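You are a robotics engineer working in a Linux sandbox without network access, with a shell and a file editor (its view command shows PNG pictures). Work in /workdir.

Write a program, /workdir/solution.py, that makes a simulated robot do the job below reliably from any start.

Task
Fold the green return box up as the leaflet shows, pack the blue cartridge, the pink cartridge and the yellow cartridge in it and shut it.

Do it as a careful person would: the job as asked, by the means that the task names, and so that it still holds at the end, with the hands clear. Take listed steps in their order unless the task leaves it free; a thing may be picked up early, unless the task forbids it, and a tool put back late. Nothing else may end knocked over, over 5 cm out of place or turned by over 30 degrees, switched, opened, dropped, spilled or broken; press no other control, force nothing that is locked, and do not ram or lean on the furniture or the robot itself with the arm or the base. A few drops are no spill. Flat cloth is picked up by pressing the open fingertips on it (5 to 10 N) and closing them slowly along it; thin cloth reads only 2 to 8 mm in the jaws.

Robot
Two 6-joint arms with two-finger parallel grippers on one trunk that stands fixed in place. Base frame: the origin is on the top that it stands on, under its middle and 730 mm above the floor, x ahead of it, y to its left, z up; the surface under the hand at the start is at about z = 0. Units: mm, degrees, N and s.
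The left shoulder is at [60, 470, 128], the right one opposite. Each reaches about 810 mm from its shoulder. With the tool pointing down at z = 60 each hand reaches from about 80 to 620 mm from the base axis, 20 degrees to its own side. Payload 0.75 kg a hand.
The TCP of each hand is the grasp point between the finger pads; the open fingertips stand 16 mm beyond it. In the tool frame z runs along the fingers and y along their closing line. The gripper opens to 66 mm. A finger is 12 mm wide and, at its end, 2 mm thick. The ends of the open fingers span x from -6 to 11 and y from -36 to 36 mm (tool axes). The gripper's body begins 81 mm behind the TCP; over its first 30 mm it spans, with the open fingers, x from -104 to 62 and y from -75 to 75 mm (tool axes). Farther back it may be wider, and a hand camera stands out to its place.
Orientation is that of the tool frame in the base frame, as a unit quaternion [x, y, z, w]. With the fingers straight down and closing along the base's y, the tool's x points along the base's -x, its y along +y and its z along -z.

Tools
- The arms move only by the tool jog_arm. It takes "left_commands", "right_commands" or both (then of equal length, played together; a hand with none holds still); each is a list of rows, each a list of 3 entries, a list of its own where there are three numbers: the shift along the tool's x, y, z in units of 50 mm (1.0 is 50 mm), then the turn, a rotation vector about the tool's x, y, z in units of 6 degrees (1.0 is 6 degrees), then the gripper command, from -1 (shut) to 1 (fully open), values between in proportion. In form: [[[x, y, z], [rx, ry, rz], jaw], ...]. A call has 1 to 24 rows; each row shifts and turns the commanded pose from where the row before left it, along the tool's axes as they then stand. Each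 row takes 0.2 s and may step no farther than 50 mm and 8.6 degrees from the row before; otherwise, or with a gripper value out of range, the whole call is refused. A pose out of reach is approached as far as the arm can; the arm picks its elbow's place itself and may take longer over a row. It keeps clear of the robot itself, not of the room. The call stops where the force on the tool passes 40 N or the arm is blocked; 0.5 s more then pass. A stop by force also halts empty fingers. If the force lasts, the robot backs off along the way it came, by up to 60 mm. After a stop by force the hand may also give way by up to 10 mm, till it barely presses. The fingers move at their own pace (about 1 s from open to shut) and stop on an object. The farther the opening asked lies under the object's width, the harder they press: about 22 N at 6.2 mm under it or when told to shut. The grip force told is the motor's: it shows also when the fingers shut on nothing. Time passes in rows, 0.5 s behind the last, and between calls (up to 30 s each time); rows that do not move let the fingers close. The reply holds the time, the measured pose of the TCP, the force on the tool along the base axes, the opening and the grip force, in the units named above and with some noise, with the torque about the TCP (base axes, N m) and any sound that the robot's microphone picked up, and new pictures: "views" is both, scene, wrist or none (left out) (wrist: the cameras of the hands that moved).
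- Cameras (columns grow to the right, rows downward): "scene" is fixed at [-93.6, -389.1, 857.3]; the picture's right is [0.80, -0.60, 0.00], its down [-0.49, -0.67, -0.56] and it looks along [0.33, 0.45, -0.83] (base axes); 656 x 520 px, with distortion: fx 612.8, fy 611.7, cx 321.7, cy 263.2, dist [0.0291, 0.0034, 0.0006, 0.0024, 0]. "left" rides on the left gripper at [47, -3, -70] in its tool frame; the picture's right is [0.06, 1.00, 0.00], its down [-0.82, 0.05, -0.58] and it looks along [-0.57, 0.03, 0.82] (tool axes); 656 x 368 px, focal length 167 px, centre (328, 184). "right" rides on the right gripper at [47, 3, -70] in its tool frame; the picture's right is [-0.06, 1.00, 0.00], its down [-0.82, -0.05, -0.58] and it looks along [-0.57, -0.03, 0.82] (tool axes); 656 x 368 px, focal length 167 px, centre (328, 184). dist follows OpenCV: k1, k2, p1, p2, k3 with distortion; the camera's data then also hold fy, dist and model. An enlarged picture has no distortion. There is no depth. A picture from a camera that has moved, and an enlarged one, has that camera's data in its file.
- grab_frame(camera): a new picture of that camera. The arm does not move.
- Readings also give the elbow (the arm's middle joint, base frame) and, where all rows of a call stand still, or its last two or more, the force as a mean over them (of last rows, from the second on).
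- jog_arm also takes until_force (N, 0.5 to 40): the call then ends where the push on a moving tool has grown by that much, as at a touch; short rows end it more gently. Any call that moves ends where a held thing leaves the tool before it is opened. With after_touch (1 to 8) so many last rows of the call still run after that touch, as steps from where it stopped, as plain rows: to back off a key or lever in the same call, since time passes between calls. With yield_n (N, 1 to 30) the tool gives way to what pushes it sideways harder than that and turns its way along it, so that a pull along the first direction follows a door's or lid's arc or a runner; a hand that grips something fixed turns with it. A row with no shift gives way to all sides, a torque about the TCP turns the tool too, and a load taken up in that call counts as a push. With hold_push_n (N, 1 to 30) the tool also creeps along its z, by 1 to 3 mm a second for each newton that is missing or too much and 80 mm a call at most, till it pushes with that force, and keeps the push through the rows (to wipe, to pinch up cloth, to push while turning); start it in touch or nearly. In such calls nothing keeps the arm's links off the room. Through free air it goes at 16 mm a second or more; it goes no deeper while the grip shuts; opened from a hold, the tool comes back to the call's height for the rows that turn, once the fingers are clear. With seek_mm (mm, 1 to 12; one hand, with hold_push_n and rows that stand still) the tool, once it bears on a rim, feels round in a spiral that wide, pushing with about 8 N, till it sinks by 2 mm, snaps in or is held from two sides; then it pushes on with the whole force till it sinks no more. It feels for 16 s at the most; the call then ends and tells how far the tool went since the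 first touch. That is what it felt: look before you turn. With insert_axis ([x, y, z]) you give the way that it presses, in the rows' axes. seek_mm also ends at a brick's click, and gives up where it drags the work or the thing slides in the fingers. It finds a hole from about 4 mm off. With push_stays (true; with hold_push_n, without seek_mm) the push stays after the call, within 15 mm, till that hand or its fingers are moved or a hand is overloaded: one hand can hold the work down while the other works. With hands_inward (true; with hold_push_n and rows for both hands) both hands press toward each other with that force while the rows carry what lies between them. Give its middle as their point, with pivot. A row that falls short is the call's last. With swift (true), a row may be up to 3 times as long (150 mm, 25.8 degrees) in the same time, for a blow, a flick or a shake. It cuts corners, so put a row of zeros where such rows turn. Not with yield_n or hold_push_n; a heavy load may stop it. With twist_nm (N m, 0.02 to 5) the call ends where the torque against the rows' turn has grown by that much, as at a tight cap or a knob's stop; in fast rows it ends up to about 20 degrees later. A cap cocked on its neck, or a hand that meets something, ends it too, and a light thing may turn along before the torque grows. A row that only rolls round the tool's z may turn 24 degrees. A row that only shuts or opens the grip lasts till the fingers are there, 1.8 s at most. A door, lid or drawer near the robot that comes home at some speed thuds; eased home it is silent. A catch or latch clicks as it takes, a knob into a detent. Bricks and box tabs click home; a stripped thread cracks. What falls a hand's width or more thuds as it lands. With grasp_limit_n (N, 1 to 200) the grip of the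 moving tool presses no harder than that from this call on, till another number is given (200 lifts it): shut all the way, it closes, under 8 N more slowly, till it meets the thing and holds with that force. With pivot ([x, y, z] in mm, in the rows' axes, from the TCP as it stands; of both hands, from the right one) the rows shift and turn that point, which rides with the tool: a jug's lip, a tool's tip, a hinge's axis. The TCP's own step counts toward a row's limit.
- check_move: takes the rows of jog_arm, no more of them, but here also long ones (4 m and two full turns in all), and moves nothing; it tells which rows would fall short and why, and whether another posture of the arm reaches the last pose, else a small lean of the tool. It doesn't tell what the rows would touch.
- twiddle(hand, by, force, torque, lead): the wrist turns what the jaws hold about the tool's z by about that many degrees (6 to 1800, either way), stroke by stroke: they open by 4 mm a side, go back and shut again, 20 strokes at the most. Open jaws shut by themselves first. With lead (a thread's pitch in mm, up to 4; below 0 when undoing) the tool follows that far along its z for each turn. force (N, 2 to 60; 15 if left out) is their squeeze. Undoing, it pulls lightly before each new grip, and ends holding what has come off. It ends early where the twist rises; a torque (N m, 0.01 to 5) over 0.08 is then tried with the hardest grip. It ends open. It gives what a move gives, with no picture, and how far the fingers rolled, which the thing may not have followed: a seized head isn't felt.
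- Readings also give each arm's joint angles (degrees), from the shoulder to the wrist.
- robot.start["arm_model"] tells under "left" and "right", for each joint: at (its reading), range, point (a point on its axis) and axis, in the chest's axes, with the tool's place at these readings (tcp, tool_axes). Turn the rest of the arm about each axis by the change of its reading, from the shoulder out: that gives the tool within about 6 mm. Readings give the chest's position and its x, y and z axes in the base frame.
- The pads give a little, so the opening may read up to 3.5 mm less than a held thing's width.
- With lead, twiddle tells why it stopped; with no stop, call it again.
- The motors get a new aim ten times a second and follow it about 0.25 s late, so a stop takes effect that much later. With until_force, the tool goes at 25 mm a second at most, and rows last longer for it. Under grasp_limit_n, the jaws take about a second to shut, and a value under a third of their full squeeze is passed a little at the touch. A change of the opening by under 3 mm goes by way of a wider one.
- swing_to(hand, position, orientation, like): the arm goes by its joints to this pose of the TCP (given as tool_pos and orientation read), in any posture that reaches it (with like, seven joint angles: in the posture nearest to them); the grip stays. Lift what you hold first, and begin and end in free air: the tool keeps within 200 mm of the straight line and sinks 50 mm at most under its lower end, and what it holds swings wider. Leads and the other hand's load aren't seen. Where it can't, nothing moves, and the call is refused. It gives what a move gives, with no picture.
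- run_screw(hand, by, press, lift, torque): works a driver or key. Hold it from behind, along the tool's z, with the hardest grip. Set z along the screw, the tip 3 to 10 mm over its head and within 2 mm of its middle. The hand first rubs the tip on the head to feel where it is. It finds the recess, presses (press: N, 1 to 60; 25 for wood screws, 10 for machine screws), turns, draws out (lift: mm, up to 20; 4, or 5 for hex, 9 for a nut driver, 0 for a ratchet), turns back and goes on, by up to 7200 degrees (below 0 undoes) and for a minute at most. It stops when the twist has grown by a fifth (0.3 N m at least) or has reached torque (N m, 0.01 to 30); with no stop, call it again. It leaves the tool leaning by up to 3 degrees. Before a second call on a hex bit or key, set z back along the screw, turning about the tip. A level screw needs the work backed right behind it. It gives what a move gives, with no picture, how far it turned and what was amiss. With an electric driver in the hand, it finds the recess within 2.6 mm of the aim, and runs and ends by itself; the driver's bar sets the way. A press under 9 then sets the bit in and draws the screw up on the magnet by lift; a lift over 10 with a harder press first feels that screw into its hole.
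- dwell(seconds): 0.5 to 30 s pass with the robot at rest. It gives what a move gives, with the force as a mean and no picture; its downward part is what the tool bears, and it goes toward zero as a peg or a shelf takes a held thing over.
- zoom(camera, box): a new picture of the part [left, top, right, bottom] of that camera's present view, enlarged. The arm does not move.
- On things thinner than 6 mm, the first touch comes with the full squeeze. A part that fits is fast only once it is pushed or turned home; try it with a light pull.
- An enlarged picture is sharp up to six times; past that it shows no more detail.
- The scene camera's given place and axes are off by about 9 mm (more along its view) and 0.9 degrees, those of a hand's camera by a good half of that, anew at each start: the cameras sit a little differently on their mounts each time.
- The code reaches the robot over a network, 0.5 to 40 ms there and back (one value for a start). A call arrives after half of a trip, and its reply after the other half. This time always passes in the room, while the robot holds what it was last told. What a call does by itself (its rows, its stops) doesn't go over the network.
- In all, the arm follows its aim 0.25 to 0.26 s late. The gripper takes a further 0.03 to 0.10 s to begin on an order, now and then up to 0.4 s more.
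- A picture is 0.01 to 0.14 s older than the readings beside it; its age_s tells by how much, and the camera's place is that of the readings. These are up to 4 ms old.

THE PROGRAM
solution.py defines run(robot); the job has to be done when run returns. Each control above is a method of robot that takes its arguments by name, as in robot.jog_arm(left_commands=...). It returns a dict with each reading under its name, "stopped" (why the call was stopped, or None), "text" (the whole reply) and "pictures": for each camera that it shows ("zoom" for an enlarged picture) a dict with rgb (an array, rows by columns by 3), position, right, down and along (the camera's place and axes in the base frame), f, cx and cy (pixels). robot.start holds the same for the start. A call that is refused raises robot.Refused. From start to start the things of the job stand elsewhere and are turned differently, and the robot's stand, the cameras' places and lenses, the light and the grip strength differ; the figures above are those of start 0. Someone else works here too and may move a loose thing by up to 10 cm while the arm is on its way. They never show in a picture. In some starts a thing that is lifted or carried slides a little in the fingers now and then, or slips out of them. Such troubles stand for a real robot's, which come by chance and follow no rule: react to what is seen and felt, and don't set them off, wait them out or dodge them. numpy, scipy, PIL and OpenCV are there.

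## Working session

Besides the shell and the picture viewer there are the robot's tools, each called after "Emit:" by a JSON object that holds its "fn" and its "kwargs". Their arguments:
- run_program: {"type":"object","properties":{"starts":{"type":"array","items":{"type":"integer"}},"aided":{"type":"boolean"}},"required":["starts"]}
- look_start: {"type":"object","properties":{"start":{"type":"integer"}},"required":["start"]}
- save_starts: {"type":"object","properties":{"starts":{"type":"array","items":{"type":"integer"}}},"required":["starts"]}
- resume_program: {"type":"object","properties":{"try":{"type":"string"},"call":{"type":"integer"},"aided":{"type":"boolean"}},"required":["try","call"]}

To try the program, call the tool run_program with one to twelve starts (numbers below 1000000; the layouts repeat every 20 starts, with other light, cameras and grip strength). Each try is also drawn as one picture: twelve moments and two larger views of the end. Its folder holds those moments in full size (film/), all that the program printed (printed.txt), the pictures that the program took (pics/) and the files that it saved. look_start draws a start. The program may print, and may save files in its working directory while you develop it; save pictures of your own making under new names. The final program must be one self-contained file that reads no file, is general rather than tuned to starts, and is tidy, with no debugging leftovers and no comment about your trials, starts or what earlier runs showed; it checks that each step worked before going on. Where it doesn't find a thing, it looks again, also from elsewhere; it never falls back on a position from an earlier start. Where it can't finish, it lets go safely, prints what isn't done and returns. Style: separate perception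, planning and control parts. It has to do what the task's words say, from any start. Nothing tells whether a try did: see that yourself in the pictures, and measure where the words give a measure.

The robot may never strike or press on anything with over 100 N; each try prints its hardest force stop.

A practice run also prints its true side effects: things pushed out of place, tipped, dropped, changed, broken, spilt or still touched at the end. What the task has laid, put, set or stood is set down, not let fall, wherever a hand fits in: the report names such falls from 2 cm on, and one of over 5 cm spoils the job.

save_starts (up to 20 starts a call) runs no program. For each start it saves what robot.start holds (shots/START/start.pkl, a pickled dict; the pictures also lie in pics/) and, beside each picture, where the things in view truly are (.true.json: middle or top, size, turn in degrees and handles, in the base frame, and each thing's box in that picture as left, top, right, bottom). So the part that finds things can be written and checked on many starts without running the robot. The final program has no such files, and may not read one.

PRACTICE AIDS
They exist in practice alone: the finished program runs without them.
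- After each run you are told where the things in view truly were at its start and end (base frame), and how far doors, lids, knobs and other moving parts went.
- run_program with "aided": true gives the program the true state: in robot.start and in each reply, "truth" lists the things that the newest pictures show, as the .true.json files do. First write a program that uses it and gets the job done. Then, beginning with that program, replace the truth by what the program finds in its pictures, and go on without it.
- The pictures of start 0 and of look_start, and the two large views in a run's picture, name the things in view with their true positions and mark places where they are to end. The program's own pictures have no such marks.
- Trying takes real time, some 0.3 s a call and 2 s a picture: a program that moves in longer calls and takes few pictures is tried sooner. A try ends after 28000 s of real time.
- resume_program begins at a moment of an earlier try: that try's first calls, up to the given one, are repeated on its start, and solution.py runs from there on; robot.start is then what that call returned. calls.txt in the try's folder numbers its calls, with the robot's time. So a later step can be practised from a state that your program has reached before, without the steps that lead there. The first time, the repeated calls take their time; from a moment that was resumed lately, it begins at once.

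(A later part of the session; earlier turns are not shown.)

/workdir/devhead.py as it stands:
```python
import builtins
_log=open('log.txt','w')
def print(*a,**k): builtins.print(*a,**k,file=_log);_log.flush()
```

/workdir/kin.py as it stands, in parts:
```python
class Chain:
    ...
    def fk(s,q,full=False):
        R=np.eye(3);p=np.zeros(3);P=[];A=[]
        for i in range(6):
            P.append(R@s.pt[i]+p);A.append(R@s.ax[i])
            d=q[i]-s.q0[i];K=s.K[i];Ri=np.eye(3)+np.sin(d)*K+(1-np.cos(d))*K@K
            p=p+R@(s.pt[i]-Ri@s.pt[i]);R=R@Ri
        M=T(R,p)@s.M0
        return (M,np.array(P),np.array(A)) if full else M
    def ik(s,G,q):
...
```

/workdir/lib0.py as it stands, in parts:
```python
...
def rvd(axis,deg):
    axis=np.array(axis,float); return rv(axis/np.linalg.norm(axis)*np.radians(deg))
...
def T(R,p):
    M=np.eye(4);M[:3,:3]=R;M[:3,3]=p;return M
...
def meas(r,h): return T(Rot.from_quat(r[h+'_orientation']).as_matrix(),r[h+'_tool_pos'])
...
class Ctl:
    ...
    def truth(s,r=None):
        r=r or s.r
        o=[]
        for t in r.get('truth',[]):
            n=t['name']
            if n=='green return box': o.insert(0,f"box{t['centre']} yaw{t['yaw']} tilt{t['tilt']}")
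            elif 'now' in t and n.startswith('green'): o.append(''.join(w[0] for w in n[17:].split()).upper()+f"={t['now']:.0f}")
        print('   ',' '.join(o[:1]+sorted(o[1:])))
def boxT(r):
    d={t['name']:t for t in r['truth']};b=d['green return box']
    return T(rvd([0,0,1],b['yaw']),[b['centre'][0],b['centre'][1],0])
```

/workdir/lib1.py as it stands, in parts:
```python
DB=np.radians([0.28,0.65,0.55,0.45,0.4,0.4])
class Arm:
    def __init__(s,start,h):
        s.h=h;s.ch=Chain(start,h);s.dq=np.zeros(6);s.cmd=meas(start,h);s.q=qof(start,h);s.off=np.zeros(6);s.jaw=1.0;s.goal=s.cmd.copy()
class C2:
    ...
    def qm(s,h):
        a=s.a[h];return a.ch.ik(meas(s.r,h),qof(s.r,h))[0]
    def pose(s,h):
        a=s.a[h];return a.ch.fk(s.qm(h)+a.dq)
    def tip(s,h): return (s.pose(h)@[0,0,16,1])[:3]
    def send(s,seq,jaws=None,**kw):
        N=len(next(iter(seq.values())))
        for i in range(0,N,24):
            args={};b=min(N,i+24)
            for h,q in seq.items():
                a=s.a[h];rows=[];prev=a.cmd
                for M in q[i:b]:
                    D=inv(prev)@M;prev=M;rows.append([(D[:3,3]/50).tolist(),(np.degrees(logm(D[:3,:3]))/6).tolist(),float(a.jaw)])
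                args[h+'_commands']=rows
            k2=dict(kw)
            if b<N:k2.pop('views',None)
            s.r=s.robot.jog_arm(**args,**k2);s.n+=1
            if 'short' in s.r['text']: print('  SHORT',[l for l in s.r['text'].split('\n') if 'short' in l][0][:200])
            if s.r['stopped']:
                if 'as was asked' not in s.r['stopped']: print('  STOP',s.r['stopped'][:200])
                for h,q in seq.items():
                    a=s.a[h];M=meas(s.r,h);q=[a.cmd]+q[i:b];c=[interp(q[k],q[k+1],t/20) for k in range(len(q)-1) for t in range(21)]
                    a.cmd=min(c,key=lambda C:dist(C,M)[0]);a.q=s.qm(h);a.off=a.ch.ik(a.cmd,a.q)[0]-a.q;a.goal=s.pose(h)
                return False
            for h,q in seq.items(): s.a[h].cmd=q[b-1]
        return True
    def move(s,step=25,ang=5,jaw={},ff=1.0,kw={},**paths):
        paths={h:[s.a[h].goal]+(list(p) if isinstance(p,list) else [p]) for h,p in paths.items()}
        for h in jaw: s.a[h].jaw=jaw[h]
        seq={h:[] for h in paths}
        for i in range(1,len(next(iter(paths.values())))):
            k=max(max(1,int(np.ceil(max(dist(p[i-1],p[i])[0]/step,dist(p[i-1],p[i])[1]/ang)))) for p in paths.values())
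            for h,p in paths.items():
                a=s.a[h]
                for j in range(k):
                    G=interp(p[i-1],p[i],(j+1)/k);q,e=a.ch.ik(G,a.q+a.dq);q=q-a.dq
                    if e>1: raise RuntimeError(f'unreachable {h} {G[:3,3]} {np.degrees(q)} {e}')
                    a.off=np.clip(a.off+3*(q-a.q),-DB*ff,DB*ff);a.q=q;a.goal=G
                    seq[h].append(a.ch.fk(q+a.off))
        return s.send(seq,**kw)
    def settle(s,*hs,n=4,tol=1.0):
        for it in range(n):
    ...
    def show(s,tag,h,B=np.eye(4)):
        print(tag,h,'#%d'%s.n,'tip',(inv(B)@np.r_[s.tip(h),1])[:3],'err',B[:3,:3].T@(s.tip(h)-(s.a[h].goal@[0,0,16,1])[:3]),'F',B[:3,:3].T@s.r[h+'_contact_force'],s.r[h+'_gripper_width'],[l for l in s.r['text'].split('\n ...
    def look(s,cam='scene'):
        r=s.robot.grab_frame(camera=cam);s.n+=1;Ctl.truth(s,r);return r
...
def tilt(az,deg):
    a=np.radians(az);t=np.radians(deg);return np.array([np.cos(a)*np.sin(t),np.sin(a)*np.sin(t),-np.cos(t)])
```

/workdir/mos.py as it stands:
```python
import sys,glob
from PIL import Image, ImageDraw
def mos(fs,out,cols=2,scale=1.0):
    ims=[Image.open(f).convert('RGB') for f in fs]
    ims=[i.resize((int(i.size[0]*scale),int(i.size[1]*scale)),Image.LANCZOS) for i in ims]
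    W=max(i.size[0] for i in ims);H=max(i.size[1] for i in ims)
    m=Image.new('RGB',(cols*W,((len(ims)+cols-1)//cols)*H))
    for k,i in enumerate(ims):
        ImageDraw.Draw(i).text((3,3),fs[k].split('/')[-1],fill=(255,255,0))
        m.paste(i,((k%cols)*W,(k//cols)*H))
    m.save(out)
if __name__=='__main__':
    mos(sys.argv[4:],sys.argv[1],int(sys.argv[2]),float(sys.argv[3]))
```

```bash
cd /workdir
python3 - <<'E'
s=open('/workdir/lib1.py').read()
s=s.replace("DB=np.radians([0.28,0.65,0.55,0.45,0.4,0.4])","DB=np.radians([0.28,0.5,0.42,0.2,0.2,0.25])")
s=s.replace("s.off=np.zeros(6);s.jaw","s.off=np.zeros(6);s.bias=np.zeros(6);s.jaw")
s=s.replace("seq[h].append(a.ch.fk(q+a.off))","seq[h].append(a.ch.fk(q+a.off+a.bias))")
s=s.replace("a.off=a.ch.ik(a.cmd,a.q)[0]-a.q;","a.bias=a.ch.ik(a.cmd,a.q)[0]-a.q-a.off;")
s=s.replace("def move(s,step=25,ang=5,jaw={},ff=1.0,kw={},**paths):","def move(s,step=25,ang=5,jaw={},ff=1.0,kw={},free=False,**paths):")
s=s.replace("        return s.send(seq,**kw)\n","""        ok=s.send(seq,**kw)
        if free and ok:
            for h in paths: a=s.a[h];a.bias+=0.7*(a.q-s.qm(h))
        return ok
""")
open('/workdir/lib1.py','w').write(s)
E
cat devhead.py lib0.py kin.py lib1.py > solution.py; cat >> solution.py <<'E'
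def run(robot):
    c=C2(robot);B=T(rvd([0,0,1],-7.15),[295,174,0])
    c.a['left'].dq=np.radians([0.28,-0.05,0.11,-1.13,-0.18,1.5]);c.a['right'].dq=np.radians([-0.19,0.12,-0.44,-0.08,1.04,-2.5])
    bt=lambda p,z,y,off=(0,0,16):B@tip(p,z,y,off)
    L=lambda x,z,t=25:bt([x,0,z],tilt(0,t),[1,0,0])
    Rr=lambda z:bt([20,-10,z],tilt(80,35),[0,1,0])
    c.move(left=L(-150,110),right=Rr(80),jaw=dict(left=-1,right=-1))
    c.move(left=L(-150,30),right=Rr(30),free=True)
    c.move(left=L(-150,15),right=Rr(15),free=True,step=5)
    c.move(right=Rr(-15),step=3);c.show('hold','right',B)
    B=boxT(c.look())@T(rvd([0,0,1],-0.15),[0,0,0])
    c.move(left=L(-148,6),step=2,free=True);c.show('down','left',B)
    dn=(c.a['left'].goal[:3,:3].T@[0,0,-1]).tolist()
    try:
        c.move(left=[L(-148,6)]*10,kw=dict(hold_push_n=2,insert_axis=dn));c.show('push','left',B)
        print(c.r['text'].split('\n')[-1])
        c.move(left=L(-132,6),step=1,kw=dict(hold_push_n=2,insert_axis=dn));c.show('slide','left',B)
        print(c.r['text'].split('\n')[-1])
    except robot.Refused as e: print(e);return
    c.look();c.look('left')
    z0=6
    for th in(5,10,20,30,45,60):
        r=49;c.move(left=L(-81.5-r*np.cos(np.radians(th)),z0+r*np.sin(np.radians(th))),step=2);c.show(f'lift{th}','left',B);c.look()
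    c.move(left=L(-150,45),step=10);c.look();robot.dwell(seconds=10);c.look()
    for th in (90,120,150):
        c.move(left=L(-150,12),step=10)
        c.move(left=[L(-120,12)]+[L(-81.5-45*np.cos(np.radians(t)),z0+45*np.sin(np.radians(t))) for t in range(15,th+1,15)],step=6);c.show(f'fold{th}','left',B);c.look()
        c.move(left=[L(-81.5-45*np.cos(np.radians(t)),z0+45*np.sin(np.radians(t))) for t in range(th,80,-15)]+[L(-150,45)],step=10);c.look();robot.dwell(seconds=10);c.look()
E
```

```text
(no output)
```

Emit:
{"fn": "run_program", "kwargs": {"starts": [13], "aided": true}}

```text
start 13: the program ran to its end; ended at 98 s after 48 calls; force stops 0; side effects: ink box is still touched; picture: runs/013_start13/film.png
truly, at the start (base frame, mm): green return box middle [295.0, 174.0, 2.0], turned -7.0 degrees; blue cartridge middle [189.0, -112.0, 8.0], turned 153.0 degrees; green return box inside top [295.0, 176.0, 3.0], turned -7.0 degrees; pink cartridge middle [448.0, -62.0, 8.0], turned 85.0 degrees; yellow cartridge middle [424.0, -152.0, 8.0], turned 16.0 degrees; green return box right side middle [404.0, 160.0, 2.0], turned to -0.0 degrees (shut 90.0, open 0.0); green return box right front ear middle [393.0, 73.0, 2.0], turned to -0.0 degrees (shut 90.0, open 0.0); green return box right back ear middle [415.0, 247.0, 2.0], turned to 0.0 degrees (shut 90.0, open 0.0); green return box front wall middle [283.0, 84.0, 2.0], turned to -0.0 degrees (shut 90.0, open 0.0); green return box back wall middle [306.0, 264.0, 2.0], turned to -0.0 degrees (shut 90.0, open 0.0); green return box wall top middle [279.0, 52.0, 2.0], turned to -0.0 degrees (shut 90.0, open 0.0); green return box inner wall middle [275.0, 20.0, 2.0], turned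 to -0.0 degrees (shut 90.0, open 0.0); green return box right lid wing middle [414.0, 340.0, 2.0], turned to 0.0 degrees (shut 90.0, open 0.0); green return box lid middle [316.0, 349.0, 2.0], turned to -0.0 degrees (shut 90.0, open 0.0); leaflet middle [598.0, 319.0, 133.0], turned -88.0 degrees; green return box left side middle [185.0, 187.0, 2.0], turned to -0.0 degrees (shut 90.0, open 0.0)
truly, at the end (base frame, mm): green return box middle [301.0, 180.0, 2.0], turned -7.0 degrees; blue cartridge middle [189.0, -112.0, 8.0], turned 153.0 degrees; green return box inside top [302.0, 181.0, 3.0], turned -7.0 degrees; pink cartridge middle [448.0, -62.0, 8.0], turned 85.0 degrees; yellow cartridge middle [424.0, -152.0, 8.0], turned 16.0 degrees; green return box left side middle [192.0, 194.0, 2.0], turned to 0.0 degrees (shut 90.0, open 0.0); green return box front wall middle [290.0, 90.0, 2.0], turned to 0.0 degrees (shut 90.0, open 0.0); green return box right side middle [411.0, 166.0, 2.0], turned to 0.0 degrees (shut 90.0, open 0.0); green return box wall top middle [286.0, 58.0, 2.0], turned to 0.0 degrees (shut 90.0, open 0.0); green return box back wall middle [313.0, 270.0, 2.0], turned to 0.0 degrees (shut 90.0, open 0.0); green return box left front ear middle [181.0, 107.0, 2.0], turned to 0.0 degrees (shut 90.0, open 0.0); green return box left back ear middle [203.0, 281.0, 2.0], turned to 0.0 degrees (shut 90.0, open 0.0); green return box right front ear middle [400.0, 79.0, 2.0], turned to -0.0 degrees (shut 90.0, open 0.0); green return box inner wall middle [281.0, 26.0, 2.0], turned to 0.0 degrees (shut 90.0, open 0.0); green return box right back ear middle [422.0, 252.0, 2.0], turned to 0.1 degrees (shut 90.0, open 0.0); green return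 box lid middle [324.0, 355.0, 2.0], turned to -0.0 degrees (shut 90.0, open 0.0)
truly, parts that move: green return box right side turns from 90 (shut) to 0 (open) degrees: -0 at the start, -0 to 0.1 on the way, 0 at the end; green return box right front ear turns from 90 (shut) to 0 (open) degrees: -0 at the start, -0 to -0 on the way, -0 at the end; green return box right back ear turns from 90 (shut) to 0 (open) degrees: 0 at the start, 0 to 0.2 on the way, 0.1 at the end; green return box front wall turns from 90 (shut) to 0 (open) degrees: -0 at the start, -0 to -0 on the way, 0 at the end; green return box back wall turns from 90 (shut) to 0 (open) degrees: -0 at the start, -0 to -0 on the way, 0 at the end; green return box wall top turns from 90 (shut) to 0 (open) degrees: -0 at the start, -0 to -0 on the way, 0 at the end; green return box inner wall turns from 90 (shut) to 0 (open) degrees: -0 at the start, -0 to -0 on the way, 0 at the end; green return box right lid wing turns from 90 (shut) to 0 (open) degrees: 0 at the start, 0 to 0 on the way, 0 at the end
```

```bash
cd /workdir; cat $(./last)/log.txt | sed 's/ [A-Z]*=-\?0\b//g'
```

```text
hold right #4 tip [19.5 -3.2  5.3] err [-0.5  6.8 20.3] F [-2.5 -4.3 13.2] 0.1 
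    box[297.0, 180.0, 2.0] yaw-7.0 tilt0
down left #6 tip [-144.3    1.6    6. ] err [ 3.7  1.6 -0. ] F [-1.1 -1.1  3.5] 0.0 
push left #7 tip [-144.7    2.4    1.6] err [ 3.3  2.4 -4.4] F [ 0.7 -0.   1.3] 0.0 
chest axes: [[1.0, 0.0, 0.0001], [0.0, 1.0, 0.0001], [-0.0001, -0.0001, 1.0]]
slide left #8 tip [-137.1   -4.8    1.4] err [-5.1 -4.8 -4.6] F [-7.6  3.2  5.4] 0.0 
chest axes: [[1.0, 0.0, 0.0001], [0.0, 1.0, 0.0001], [-0.0001, -0.0001, 1.0]]
    box[301.0, 180.0, 2.0] yaw-7.0 tilt0
    box[301.0, 180.0, 2.0] yaw-7.0 tilt0
lift5 left #11 tip [-129.2   -1.1    6.2] err [ 1.1 -1.1 -4.1] F [-0.4 -1.2 -3.6] 0.0 
    box[301.0, 180.0, 2.0] yaw-7.0 tilt0
lift10 left #13 tip [-128.9    0.6   10.1] err [ 0.8  0.6 -4.4] F [-1.2  0.9 -5.4] 0.0 
    box[301.0, 180.0, 2.0] yaw-7.0 tilt0
lift20 left #15 tip [-127.5   -0.1   18.1] err [ 0.  -0.1 -4.7] F [-1.  -0.3 -4. ] 0.0 
    box[301.0, 180.0, 2.0] yaw-7.0 tilt0
lift30 left #17 tip [-124.1    0.6   25.8] err [-0.2  0.6 -4.7] F [-0.2  0.6 -5.2] 0.0 
    box[301.0, 180.0, 2.0] yaw-7.0 tilt0
lift45 left #19 tip [-116.2    1.    35.5] err [-0.   1.  -5.1] F [-1.3 -0.8 -2.5] 0.0 
    box[301.0, 180.0, 2.0] yaw-7.0 tilt0
lift60 left #21 tip [-106.7    0.7   43.9] err [-0.7  0.7 -4.5] F [-0.5 -1.3 -3.7] 0.0 
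    box[301.0, 180.0, 2.0] yaw-7.0 tilt0
    box[301.0, 180.0, 2.0] yaw-7.0 tilt0
    box[301.0, 180.0, 2.0] yaw-7.0 tilt0
fold90 left #27 tip [-82.   -0.7  45.7] err [-0.5 -0.7 -5.3] F [-3.3  4.  -0.3] 0.0 
    box[301.0, 180.0, 2.0] yaw-7.0 tilt0
    box[301.0, 180.0, 2.0] yaw-7.0 tilt0
    box[301.0, 180.0, 2.0] yaw-7.0 tilt0
fold120 left #33 tip [-59.2   0.4  41.4] err [-0.2  0.4 -3.6] F [-3.8  3.1  0. ] 0.0 
    box[301.0, 180.0, 2.0] yaw-7.0 tilt0
    box[301.0, 180.0, 2.0] yaw-7.0 tilt0
    box[301.0, 180.0, 2.0] yaw-7.0 tilt0
fold150 left #40 tip [-42.8   0.2  25.9] err [-0.2  0.2 -2.6] F [-3.1  3.7  1.2] 0.0 
    box[301.0, 180.0, 2.0] yaw-7.0 tilt0
    box[301.0, 180.0, 2.0] yaw-7.0 tilt0
    box[301.0, 180.0, 2.0] yaw-7.0 tilt0
```

```bash
cd /workdir; head -12 $(./last)/calls.txt; cat devhead.py lib0.py kin.py lib1.py > solution.py; cat >> solution.py <<'E'
def zoomat(robot,cam,p,w):
    S=robot.start['pictures']['scene'] if cam=='scene' else robot.grab_frame(camera=cam)['pictures'][cam]
    d=p-S['position'];u=np.array([d@S['right']/(d@S['along'])*S['f']+S['cx'],d@S['down']/(d@S['along'])*S['f']+S['cy']])
    return robot.zoom(camera=cam,box=[u[0]-w,u[1]-w*.6,u[0]+w,u[1]+w*.6])
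def run(robot):
    S=pickle.load(open('/workdir/shots/13/start.pkl','rb'));robot.start['pictures']=S['pictures']
    p=(meas(robot.start,'left')@[0,0,16,1])[:3]
    for i in range(4):
        zoomat(robot,'scene',p,40);r=robot.zoom(camera='left',box=[328-55,150-31,328+55,150+31])
        Ctl.truth(None,r)
        R=meas(robot.start,'left')[:3,:3]
        r=robot.jog_arm(left_commands=[[(R.T@[0,0,0.4]/50).tolist(),[0,0,0],-1]]*4);print(r['left_tool_pos'],r['left_contact_force'])
E
```

```text
1 4.6 s jog_arm
2 5.9 s jog_arm
3 7.0 s jog_arm
4 9.6 s jog_arm
5 9.6 s grab_frame
6 11.3 s jog_arm
7 13.8 s jog_arm
8 17.6 s jog_arm
9 17.6 s grab_frame
10 17.6 s grab_frame
11 18.7 s jog_arm
12 18.7 s grab_frame
```

Emit:
{"fn": "resume_program", "kwargs": {"try": "runs/013_start13", "call": 8, "aided": true}}

```text
start 13: the program ran to its end; ended at 23 s after 12 calls; force stops 0; side effects: ink box is still touched; picture: runs/014_start13/film.png
truly, at the start (base frame, mm): green return box middle [295.0, 174.0, 2.0], turned -7.0 degrees; blue cartridge middle [189.0, -112.0, 8.0], turned 153.0 degrees; green return box inside top [295.0, 176.0, 3.0], turned -7.0 degrees; pink cartridge middle [448.0, -62.0, 8.0], turned 85.0 degrees; yellow cartridge middle [424.0, -152.0, 8.0], turned 16.0 degrees; green return box right side middle [404.0, 160.0, 2.0], turned to -0.0 degrees (shut 90.0, open 0.0); green return box right front ear middle [393.0, 73.0, 2.0], turned to -0.0 degrees (shut 90.0, open 0.0); green return box right back ear middle [415.0, 247.0, 2.0], turned to 0.0 degrees (shut 90.0, open 0.0); green return box front wall middle [283.0, 84.0, 2.0], turned to -0.0 degrees (shut 90.0, open 0.0); green return box back wall middle [306.0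, 264.0, 2.0], turned to -0.0 degrees (shut 90.0, open 0.0); green return box wall top middle [279.0, 52.0, 2.0], turned to -0.0 degrees (shut 90.0, open 0.0); green return box inner wall middle [275.0, 20.0, 2.0], turned to -0.0 degrees (shut 90.0, open 0.0); green return box right lid wing middle [414.0, 340.0, 2.0], turned to 0.0 degrees (shut 90.0, open 0.0); green return box lid middle [316.0, 349.0, 2.0], turned to -0.0 degrees (shut 90.0, open 0.0); leaflet middle [598.0, 319.0, 133.0], turned -88.0 degrees; green return box left side middle [185.0, 187.0, 2.0], turned to -0.0 degrees (shut 90.0, open 0.0)
truly, at the end (base frame, mm): green return box middle [302.0, 180.0, 2.0], turned -7.0 degrees; blue cartridge middle [189.0, -112.0, 8.0], turned 153.0 degrees; green return box inside top [302.0, 181.0, 3.0], turned -7.0 degrees; pink cartridge middle [448.0, -62.0, 8.0], turned 85.0 degrees; yellow cartridge middle [424.0, -152.0, 8.0], turned 16.0 degrees; green return box left side middle [192.0, 194.0, 2.0], turned to 0.0 degrees (shut 90.0, open 0.0); green return box front wall middle [290.0, 89.0, 2.0], turned to 0.0 degrees (shut 90.0, open 0.0); green return box left front ear middle [181.0, 107.0, 2.0], turned to 0.0 degrees (shut 90.0, open 0.0); green return box right side middle [412.0, 165.0, 2.0], turned to 0.0 degrees (shut 90.0, open 0.0); green return box left back ear middle [203.0, 281.0, 2.0], turned to 0.0 degrees (shut 90.0, open 0.0); green return box wall top middle [286.0, 57.0, 2.0], turned to 0.0 degrees (shut 90.0, open 0.0); green return box back wall middle [313.0, 270.0, 2.0], turned to 0.0 degrees (shut 90.0, open 0.0); green return box right front ear middle [400.0, 78.0, 2.0], turned to 0.0 degrees (shut 90.0, open 0.0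); green return box inner wall middle [282.0, 26.0, 2.0], turned to 0.0 degrees (shut 90.0, open 0.0); green return box right back ear middle [423.0, 252.0, 2.0], turned to 0.2 degrees (shut 90.0, open 0.0); green return box left lid wing middle [228.0, 370.0, 2.0], turned to 0.0 degrees (shut 90.0, open 0.0)
truly, parts that move: green return box right side turns from 90 (shut) to 0 (open) degrees: -0 at the start, -0 to 0.1 on the way, 0 at the end; green return box right front ear turns from 90 (shut) to 0 (open) degrees: -0 at the start, -0 to -0 on the way, 0 at the end; green return box right back ear turns from 90 (shut) to 0 (open) degrees: 0 at the start, 0 to 0.2 on the way, 0.2 at the end; green return box front wall turns from 90 (shut) to 0 (open) degrees: -0 at the start, -0 to -0 on the way, 0 at the end; green return box back wall turns from 90 (shut) to 0 (open) degrees: -0 at the start, -0 to -0 on the way, 0 at the end; green return box wall top turns from 90 (shut) to 0 (open) degrees: -0 at the start, -0 to -0 on the way, 0 at the end; green return box inner wall turns from 90 (shut) to 0 (open) degrees: -0 at the start, -0 to -0 on the way, 0 at the end; green return box right lid wing turns from 90 (shut) to 0 (open) degrees: 0 at the start, 0 to 0 on the way, 0 at the end
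```

```bash
cd /workdir; cat $(./last)/log.txt | sed 's/ [A-Z]*=-\?0\b//g'; python3 mos.py v/a.png 4 0.7 $(./last)/pics/*zoom.png
```

```text
    box[301.0, 180.0, 2.0] yaw-7.0 tilt0
[154.2, 194.5, 15.4] [-6.6, 1.0, 1.6]
    box[302.0, 180.0, 2.0] yaw-7.0 tilt0
[154.6, 195.5, 15.3] [-5.4, 0.0, -2.3]
    box[302.0, 180.0, 2.0] yaw-7.0 tilt0
[154.8, 196.8, 15.5] [-4.4, 1.6, -4.2]
    box[302.0, 180.0, 2.0] yaw-7.0 tilt0
[155.0, 196.9, 16.8] [-4.3, -0.4, -5.0]
```

View /workdir/v/a.png

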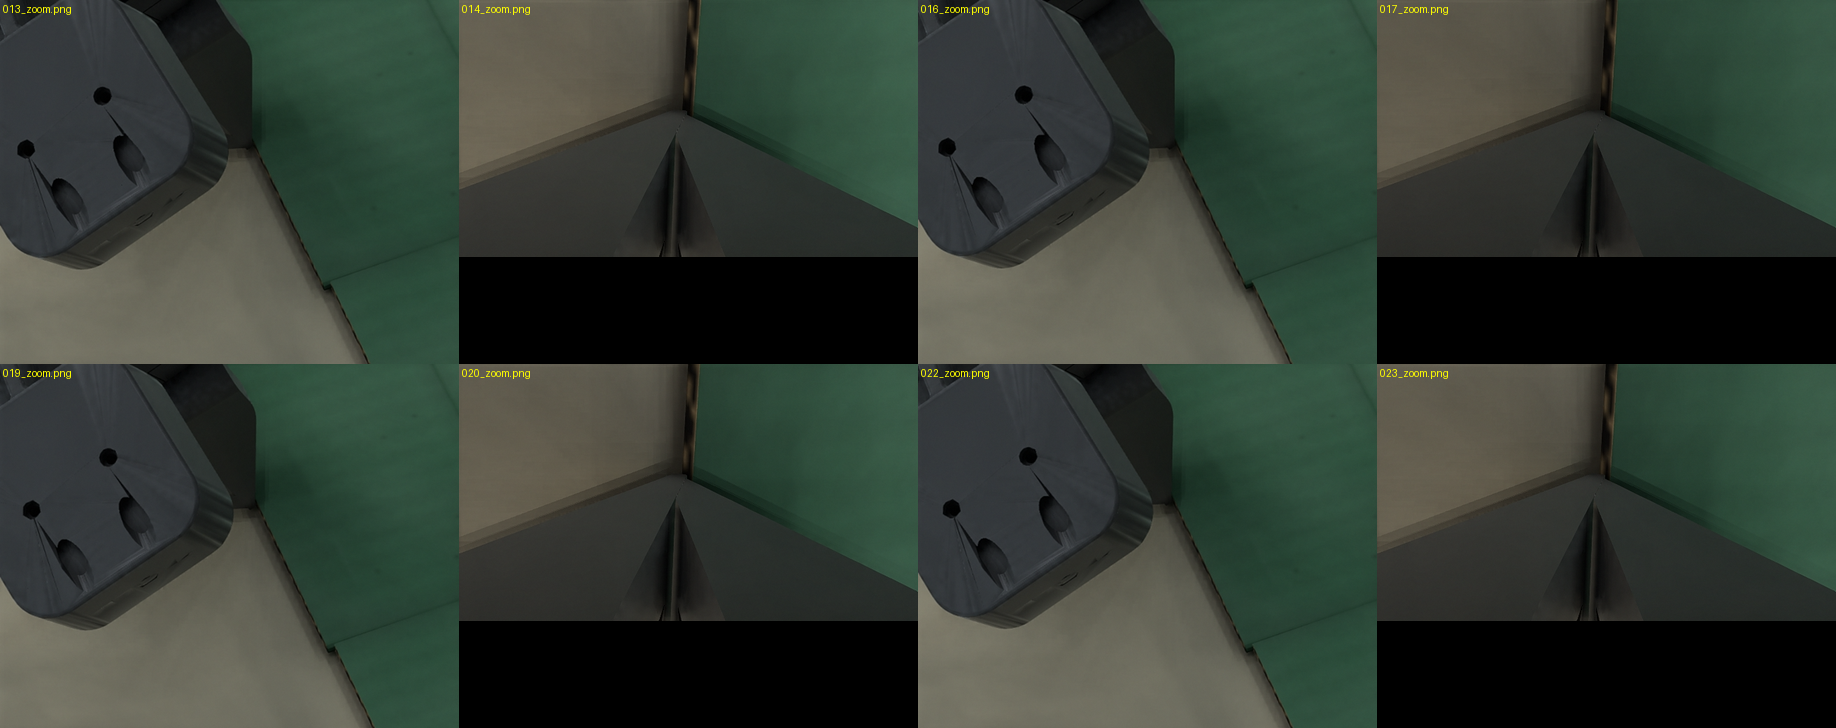

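```bash
cd /workdir; cat devhead.py lib0.py kin.py lib1.py > solution.py; cat >> solution.py <<'E'
def ang(r,n):
    return [t['now'] for t in r['truth'] if t['name'].endswith(n)]
def run(robot):
    c=C2(robot);B=T(rvd([0,0,1],-7.15),[295,174,0]);B0=B
    c.a['left'].dq=np.radians([0.28,-0.05,0.11,-1.13,-0.18,1.5]);c.a['right'].dq=np.radians([-0.19,0.12,-0.44,-0.08,1.04,-2.5])
    bt=lambda p,z,y,off=(0,0,16):B@tip(p,z,y,off)
    Rr=lambda z:bt([-10,-10,z],tilt(80,35),[0,1,0])
    c.move(left=bt([-150,0,110],tilt(0,30),[1,0,0]),right=Rr(80),jaw=dict(left=-1,right=-1))
    c.move(right=Rr(30),free=True);c.move(right=Rr(15),free=True,step=5)
    c.move(right=Rr(-30),step=3);c.show('hold','right',B)
    for t,jaw,over in((25,-1,14),(45,-1,14),(10,-1,14),(45,1,14),(58,1,14),(25,1,14),(45,1,8)):
        B=boxT(c.look())
        L=lambda x,z:bt([x,0,z],tilt(0,t),[1,0,0],(2.5,-33 if jaw>0 else 0,16))
        c.move(left=L(-150,30),jaw=dict(left=jaw),free=True);c.move(left=L(-150,10),free=True,step=4)
        c.move(left=L(-148,6),step=2,free=True)
        dn=(c.a['left'].goal[:3,:3].T@[0,0,-1]).tolist()
        c.move(left=[L(-148,6)]*8,kw=dict(hold_push_n=2,insert_axis=dn))
        c.move(left=L(-141+over,6),step=1,kw=dict(hold_push_n=2,insert_axis=dn));print(t,jaw,over);c.show('slide','left',B)
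        for th in(6,12,20):
            r=59.5-over;c.move(left=L(-81.5-r*np.cos(np.radians(th)),6+59*np.sin(np.radians(th))),step=1);c.show(f'lift{th}','left',B);c.look('left')
        c.move(left=L(-155,30),step=10,free=True)
E
```

```text
(no output)
```

Emit:
{"fn": "run_program", "kwargs": {"starts": [13], "aided": true}}

```text
start 13: the program ran to its end; ended at 140 s after 95 calls; force stops 0; side effects: ink box is still touched; picture: runs/015_start13/film.png
truly, at the start (base frame, mm): green return box middle [295.0, 174.0, 2.0], turned -7.0 degrees; blue cartridge middle [189.0, -112.0, 8.0], turned 153.0 degrees; green return box inside top [295.0, 176.0, 3.0], turned -7.0 degrees; pink cartridge middle [448.0, -62.0, 8.0], turned 85.0 degrees; yellow cartridge middle [424.0, -152.0, 8.0], turned 16.0 degrees; green return box right side middle [404.0, 160.0, 2.0], turned to -0.0 degrees (shut 90.0, open 0.0); green return box right front ear middle [393.0, 73.0, 2.0], turned to -0.0 degrees (shut 90.0, open 0.0); green return box right back ear middle [415.0, 247.0, 2.0], turned to 0.0 degrees (shut 90.0, open 0.0); green return box front wall middle [283.0, 84.0, 2.0], turned to -0.0 degrees (shut 90.0, open 0.0); green return box back wall middle [306.0, 264.0, 2.0], turned to -0.0 degrees (shut 90.0, open 0.0); green return box wall top middle [279.0, 52.0, 2.0], turned to -0.0 degrees (shut 90.0, open 0.0); green return box inner wall middle [275.0, 20.0, 2.0], turned to -0.0 degrees (shut 90.0, open 0.0); green return box right lid wing middle [414.0, 340.0, 2.0], turned to 0.0 degrees (shut 90.0, open 0.0); green return box lid middle [316.0, 349.0, 2.0], turned to -0.0 degrees (shut 90.0, open 0.0); leaflet middle [598.0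, 319.0, 133.0], turned -88.0 degrees; green return box left side middle [185.0, 187.0, 2.0], turned to -0.0 degrees (shut 90.0, open 0.0)
truly, at the end (base frame, mm): green return box middle [310.0, 187.0, 2.0], turned -7.0 degrees; blue cartridge middle [189.0, -112.0, 8.0], turned 153.0 degrees; green return box inside top [311.0, 189.0, 3.0], turned -7.0 degrees; pink cartridge middle [448.0, -62.0, 8.0], turned 85.0 degrees; yellow cartridge middle [424.0, -152.0, 8.0], turned 16.0 degrees; green return box left side middle [201.0, 201.0, 6.0], turned to 9.5 degrees (shut 90.0, open 0.0); green return box front wall middle [299.0, 97.0, 2.0], turned to 0.0 degrees (shut 90.0, open 0.0); green return box wall top middle [296.0, 65.0, 2.0], turned to -0.0 degrees (shut 90.0, open 0.0); green return box left front ear middle [191.0, 114.0, 6.0], turned to 0.1 degrees (shut 90.0, open 0.0); green return box left back ear middle [212.0, 288.0, 6.0], turned to 0.0 degrees (shut 90.0, open 0.0); green return box back wall middle [321.0, 277.0, 2.0], turned to 0.0 degrees (shut 90.0, open 0.0); green return box right side middle [420.0, 174.0, 2.0], turned to 0.0 degrees (shut 90.0, open 0.0); green return box inner wall middle [292.0, 33.0, 2.0], turned to -0.0 degrees (shut 90.0, open 0.0); green return box right front ear middle [410.0, 87.0, 2.0], turned to 0.1 degrees (shut 90.0, open 0.0); green return box right back ear middle [431.0, 261.0, 2.0], turned to 0.2 degrees (shut 90.0, open 0.0); green return box left lid wing middle [235.0, 377.0, 2.0], turned to 0.0 degrees (shut 90.0, open 0.0)
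truly, parts that move: green return box right side turns from 90 (shut) to 0 (open) degrees: -0 at the start, -0 to -0 on the way, 0 at the end; green return box right front ear turns from 90 (shut) to 0 (open) degrees: -0 at the start, -0 to 0.1 on the way, 0.1 at the end; green return box right back ear turns from 90 (shut) to 0 (open) degrees: 0 at the start, 0 to 0.3 on the way, 0.2 at the end; green return box front wall turns from 90 (shut) to 0 (open) degrees: -0 at the start, -0 to -0 on the way, 0 at the end; green return box back wall turns from 90 (shut) to 0 (open) degrees: -0 at the start, -0 to -0 on the way, 0 at the end; green return box wall top turns from 90 (shut) to 0 (open) degrees: -0 at the start, -0 to -0 on the way, -0 at the end; green return box inner wall turns from 90 (shut) to 0 (open) degrees: -0 at the start, -0 to -0 on the way, -0 at the end; green return box right lid wing turns from 90 (shut) to 0 (open) degrees: 0 at the start, 0 to 0 on the way, 0 at the end
```

```bash
cd /workdir; cat > lg <<'E'
#!/bin/bash
cat $(/workdir/last $1)/log.txt | sed 's/ [A-Z]*=-\?0\b//g; s/\.0\b//g; s/  */ /g; s/\[ /[/g' | sed ':a;N;$!ba;s/\n box/ | box/g'
E
chmod +x lg; ./lg
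```

```text
hold right #4 tip [-9.4 2. 4.9] err [0.6 12. 34.9] F [-3.6 -14.2 19.7] 0.1  | box[299, 187, 2] yaw-7 tilt0
25 -1 14
slide left #10 tip [-136.2 -8.7 1.6] err [-9.2 -6.2 -4.4] F [-10.2 4.1 4.4] 0 
lift6 left #11 tip [-126.4 -1.8 7.5] err [0.3 0.7 -4.6] F [-0.3 -0. -4. ] 0  | box[304, 188, 2] yaw-8 tilt0
lift12 left #13 tip [-126. -2.4 14.2] err [0. 0.1 -4.1] F [-1.4 0.2 -3.9] 0  | box[304, 188, 2] yaw-8 tilt0
lift20 left #15 tip [-125.7 -3.3 21.2] err [-1.4 -0.8 -5. ] F [-1.5 0.6 -5.2] 0  | box[304, 188, 2] yaw-8 tilt0 | box[304, 188, 2] yaw-8 tilt0
45 -1 14
slide left #23 tip [-136.5 -3.9 1.9] err [-9.5 -1.4 -4.1] F [-11. 1. 0.6] 0 
lift6 left #24 tip [-135.2 -3.7 8.7] err [-8.4 -1.2 -3.5] F [-8.9 1.2 -4.3] 0  | box[309, 187, 2] yaw-7 tilt0 LS=7
lift12 left #26 tip [-133.8 -3.9 15. ] err [-7.8 -1.4 -3.3] F [-7.2 2.7 -6.8] 0  | box[309, 187, 2] yaw-7 tilt0 LS=13
lift20 left #28 tip [-131.2 -3.6 22.5] err [-7. -1.1 -3.7] F [-6.4 1.7 -6.2] 0  | box[309, 187, 2] yaw-7 tilt0 LS=21 | box[309, 187, 2] yaw-7 tilt0 LS=4
10 -1 14
slide left #36 tip [-140.7 -3.9 1.2] err [-13.7 -1.4 -4.8] F [-16.6 9.4 8. ] 0 
lift6 left #37 tip [-138.9 -4.6 7.1] err [-12.1 -2.1 -5. ] F [-10.6 1. -3.2] 0  | box[310, 187, 2] yaw-7 tilt0 LS=9
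lift12 left #39 tip [-137.4 -4.4 13.4] err [-11.4 -1.9 -4.9] F [-8.4 -0.2 -4.1] 0  | box[310, 187, 2] yaw-7 tilt0 LS=15
lift20 left #41 tip [-133.9 -4.3 23.1] err [-9.6 -1.8 -3. ] F [-6.6 -0.4 -5.6] 0  | box[311, 187, 2] yaw-7 tilt0 LS=25 | box[311, 187, 2] yaw-7 tilt0 LS=6
45 1 14
slide left #49 tip [-104.9 -3.3 26.1] err [-1.2 -0.8 -3.2] F [-3.2 3.3 0.7] 65.9 
lift6 left #50 tip [-104.2 -2.6 31.8] err [-0.8 -0.1 -3.7] F [-1.6 -1. -6.4] 65.9  | box[311, 187, 2] yaw-7 tilt0 LS=16
lift12 left #52 tip [-104. -0.9 37. ] err [-1.3 1.6 -4.6] F [-0.1 -0.5 -6.9] 65.9  | box[310, 187, 2] yaw-7 tilt0 LS=21
lift20 left #54 tip [-102.1 -1.1 43.1] err [-1.2 1.4 -6.5] F [-0.4 -0. -8.5] 65.9  | box[310, 187, 2] yaw-7 tilt0 LS=27 | box[310, 187, 2] yaw-7 tilt0 LS=9
58 1 14
slide left #62 tip [-113. -6. 30.9] err [-3.5 -3.5 -3. ] F [-5.8 -2.2 4.7] 65.7 
lift6 left #63 tip [-108.7 -1.3 34.9] err [0.5 1.2 -5.2] F [-0.9 -2. -5. ] 65.8  | box[310, 187, 2] yaw-7 tilt0 LS=12
lift12 left #65 tip [-108.5 0.5 40.2] err [0.1 3. -6.1] F [0.5 1. -6.7] 65.8  | box[310, 187, 2] yaw-7 tilt0 LS=18
lift20 left #67 tip [-107.1 0. 47.3] err [-0.3 2.5 -6.8] F [0.2 0.6 -7.9] 65.8  | box[310, 187, 2] yaw-7 tilt0 LS=25 | box[310, 187, 2] yaw-7 tilt0 LS=9
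25 1 14
slide left #75 tip [-104.7 -4.3 15.4] err [-7.6 -1.8 -4.6] F [-12.5 6.7 8.1] 65.8 
lift6 left #76 tip [-103. -4.4 21.4] err [-6.2 -1.9 -4.7] F [-4.9 -1. -4.1] 65.8  | box[310, 187, 2] yaw-7 tilt0 LS=15
lift12 left #78 tip [-101.8 -4.2 25.9] err [-5.7 -1.7 -6.3] F [-3.5 -0.7 -6.1] 65.8  | box[310, 187, 2] yaw-7 tilt0 LS=20
lift20 left #80 tip [-100. -2.3 34.2] err [-5.6 0.2 -5.9] F [-2.9 -1. -6.7] 65.8  | box[310, 187, 2] yaw-7 tilt0 LS=27 | box[310, 187, 2] yaw-7 tilt0 LS=10
45 1 8
slide left #88 tip [-112.1 -2.5 25.8] err [-2.5 -0. -3.5] F [-7.5 6.1 7.3] 65.5 
lift6 left #89 tip [-108.5 -0.9 32.3] err [0.8 1.6 -3.2] F [-0.2 0.7 -6.2] 66.2  | box[310, 187, 2] yaw-7 tilt0 LS=14
lift12 left #91 tip [-108.6 -0.5 38. ] err [-0.1 2. -3.6] F [-0.8 0.9 -5.4] 66.2  | box[310, 187, 2] yaw-7 tilt0 LS=18
lift20 left #93 tip [-108.6 -0.2 45.7] err [-2. 2.3 -3.8] F [-0.7 -2.1 -6.5] 66.2  | box[310, 187, 2] yaw-7 tilt0 LS=25
```

```bash
cd /workdir
cat devhead.py lib0.py kin.py lib1.py > solution.py; cat >> solution.py <<'E'
def run(robot):
    c=C2(robot);B=boxT(c.look())
    c.a['left'].dq=np.radians([0.28,-0.05,0.11,-1.13,-0.18,1.5]);c.a['left'].goal=c.pose('left')
    bt=lambda p,z,y,off=(0,0,16):B@tip(p,z,y,off)
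    L=lambda x,z,t=45:bt([x,0,z],tilt(0,t),[1,0,0],(2.5,0,16))
    A=lambda t,r=48:L(-81.5-r*np.cos(np.radians(t))-3*np.sin(np.radians(t)),1.5+r*np.sin(np.radians(t))-3*np.cos(np.radians(t)))
    c.move(left=L(-170,40),jaw=dict(left=-1),free=True);c.move(left=L(-160,15),free=True,step=5);c.move(left=L(-150,5),free=True,step=3)
    c.move(left=L(-134,4),step=3)
    t0=10
    for th in (45,70,90,110,130,160):
        c.move(left=[A(t,50 if t<50 else 54) for t in np.arange(t0,th+1,5)],step=6);c.show(f'fold{th}','left',B);c.look()
        t0=max(10,th-60)
        c.move(left=[A(t,50 if t<50 else 54) for t in np.arange(th,t0-1,-10)],step=10);c.look();robot.dwell(seconds=5);c.look();robot.dwell(seconds=30);c.look()
    c.move(left=L(-150,80));c.look();robot.dwell(seconds=30);robot.dwell(seconds=30);robot.dwell(seconds=30);c.look()
E
```

```text
(no output)
```

Emit:
{"fn": "resume_program", "kwargs": {"try": "runs/015_start13", "call": 95, "aided": true}}

```text
start 13: the program ran to its end; ended at 490 s after 59 calls; force stops 0; side effects: ink box is still touched; picture: runs/016_start13/film.png
truly, at the start (base frame, mm): green return box middle [295.0, 174.0, 2.0], turned -7.0 degrees; blue cartridge middle [189.0, -112.0, 8.0], turned 153.0 degrees; green return box inside top [295.0, 176.0, 3.0], turned -7.0 degrees; pink cartridge middle [448.0, -62.0, 8.0], turned 85.0 degrees; yellow cartridge middle [424.0, -152.0, 8.0], turned 16.0 degrees; green return box right side middle [404.0, 160.0, 2.0], turned to -0.0 degrees (shut 90.0, open 0.0); green return box right front ear middle [393.0, 73.0, 2.0], turned to -0.0 degrees (shut 90.0, open 0.0); green return box right back ear middle [415.0, 247.0, 2.0], turned to 0.0 degrees (shut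 90.0, open 0.0); green return box front wall middle [283.0, 84.0, 2.0], turned to -0.0 degrees (shut 90.0, open 0.0); green return box back wall middle [306.0, 264.0, 2.0], turned to -0.0 degrees (shut 90.0, open 0.0); green return box wall top middle [279.0, 52.0, 2.0], turned to -0.0 degrees (shut 90.0, open 0.0); green return box inner wall middle [275.0, 20.0, 2.0], turned to -0.0 degrees (shut 90.0, open 0.0); green return box right lid wing middle [414.0, 340.0, 2.0], turned to 0.0 degrees (shut 90.0, open 0.0); green return box lid middle [316.0, 349.0, 2.0], turned to -0.0 degrees (shut 90.0, open 0.0); leaflet middle [598.0, 319.0, 133.0], turned -88.0 degrees; green return box left side middle [185.0, 187.0, 2.0], turned to -0.0 degrees (shut 90.0, open 0.0)
truly, at the end (base frame, mm): green return box middle [314.0, 182.0, 2.0], turned -12.0 degrees; blue cartridge middle [189.0, -112.0, 8.0], turned 153.0 degrees; green return box inside top [315.0, 183.0, 3.0], turned -12.0 degrees; pink cartridge middle [448.0, -62.0, 8.0], turned 85.0 degrees; yellow cartridge middle [424.0, -152.0, 8.0], turned 16.0 degrees; green return box front wall middle [295.0, 93.0, 2.0], turned to 0.0 degrees (shut 90.0, open 0.0); green return box left side middle [228.0, 201.0, 30.0], turned to 75.4 degrees (shut 90.0, open 0.0); green return box wall top middle [288.0, 61.0, 2.0], turned to -0.0 degrees (shut 90.0, open 0.0); green return box left front ear middle [202.0, 117.0, 28.0], turned to -14.2 degrees (shut 90.0, open 0.0); green return box back wall middle [334.0, 270.0, 2.0], turned to 0.0 degrees (shut 90.0, open 0.0); green return box right side middle [423.0, 158.0, 2.0], turned to 0.1 degrees (shut 90.0, open 0.0); green return box left back ear middle [240.0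, 287.0, 28.0], turned to -13.2 degrees (shut 90.0, open 0.0); green return box inner wall middle [281.0, 30.0, 2.0], turned to -0.0 degrees (shut 90.0, open 0.0); green return box right front ear middle [404.0, 72.0, 2.0], turned to 0.0 degrees (shut 90.0, open 0.0); green return box right back ear middle [441.0, 244.0, 2.0], turned to 0.2 degrees (shut 90.0, open 0.0); green return box lid middle [352.0, 354.0, 2.0], turned to -0.0 degrees (shut 90.0, open 0.0)
truly, parts that move: green return box right side turns from 90 (shut) to 0 (open) degrees: -0 at the start, -0 to 0.1 on the way, 0.1 at the end; green return box right front ear turns from 90 (shut) to 0 (open) degrees: -0 at the start, -0 to 0.1 on the way, 0 at the end; green return box right back ear turns from 90 (shut) to 0 (open) degrees: 0 at the start, 0 to 0.3 on the way, 0.2 at the end; green return box front wall turns from 90 (shut) to 0 (open) degrees: -0 at the start, -0 to -0 on the way, 0 at the end; green return box back wall turns from 90 (shut) to 0 (open) degrees: -0 at the start, -0 to 0.1 on the way, 0 at the end; green return box wall top turns from 90 (shut) to 0 (open) degrees: -0 at the start, -0 to -0 on the way, -0 at the end; green return box inner wall turns from 90 (shut) to 0 (open) degrees: -0 at the start, -0 to -0 on the way, -0 at the end; green return box right lid wing turns from 90 (shut) to 0 (open) degrees: 0 at the start, 0 to 0 on the way, 0 at the end
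```

```bash
cd /workdir; ./lg | sed 's/box\[[^]]*\] yaw[-0-9]* tilt0//g'
```

```text
  LS=10
fold45 left #6 tip [-122.3 -2.2 33.2] err [-3.4 0.3 -1.6] F [-2.7 0.7 -7.5] 0  |  LS=43 |  LS=18 |  LS=17 |  LS=16
fold70 left #12 tip [-105.1 -2. 48.8] err [-2.3 0.5 -2.4] F [-4.1 0.7 -5.1] 0  |  LS=66 |  LS=31 |  LS=31 |  LS=30
fold90 left #18 tip [-88. -2.7 54.3] err [-3.5 -0.2 -1.2] F [-3.3 1.7 -3.7] 0  |  LS=85 |  LS=41 |  LS=41 |  LS=41
fold110 left #24 tip [-69.4 -3.1 51. ] err [-3.5 -0.6 -2.3] F [-4.1 3.7 2.3] 0  |  LS=106 |  LS=52 |  LS=52 |  LS=52
fold130 left #30 tip [-54.1 -1.9 45.2] err [-5. 0.6 0.4] F [-12.3 9.1 14.7] 0  |  LS=124 |  LS=70 |  LS=69 |  LS=67
fold160 left #36 tip [-34.8 -5.1 30.7] err [-3. -2.6 7.9] F [-16.2 11.8 22.8] 0  |  LBE=-25 LFE=-31 LS=147 |  LBE=-13 LFE=-14 LS=94 |  LBE=-13 LFE=-14 LS=93 |  LBE=-13 LFE=-14 LS=92 |  LBE=-13 LFE=-14 LS=76 |  LBE=-13 LFE=-14 LS=75
```

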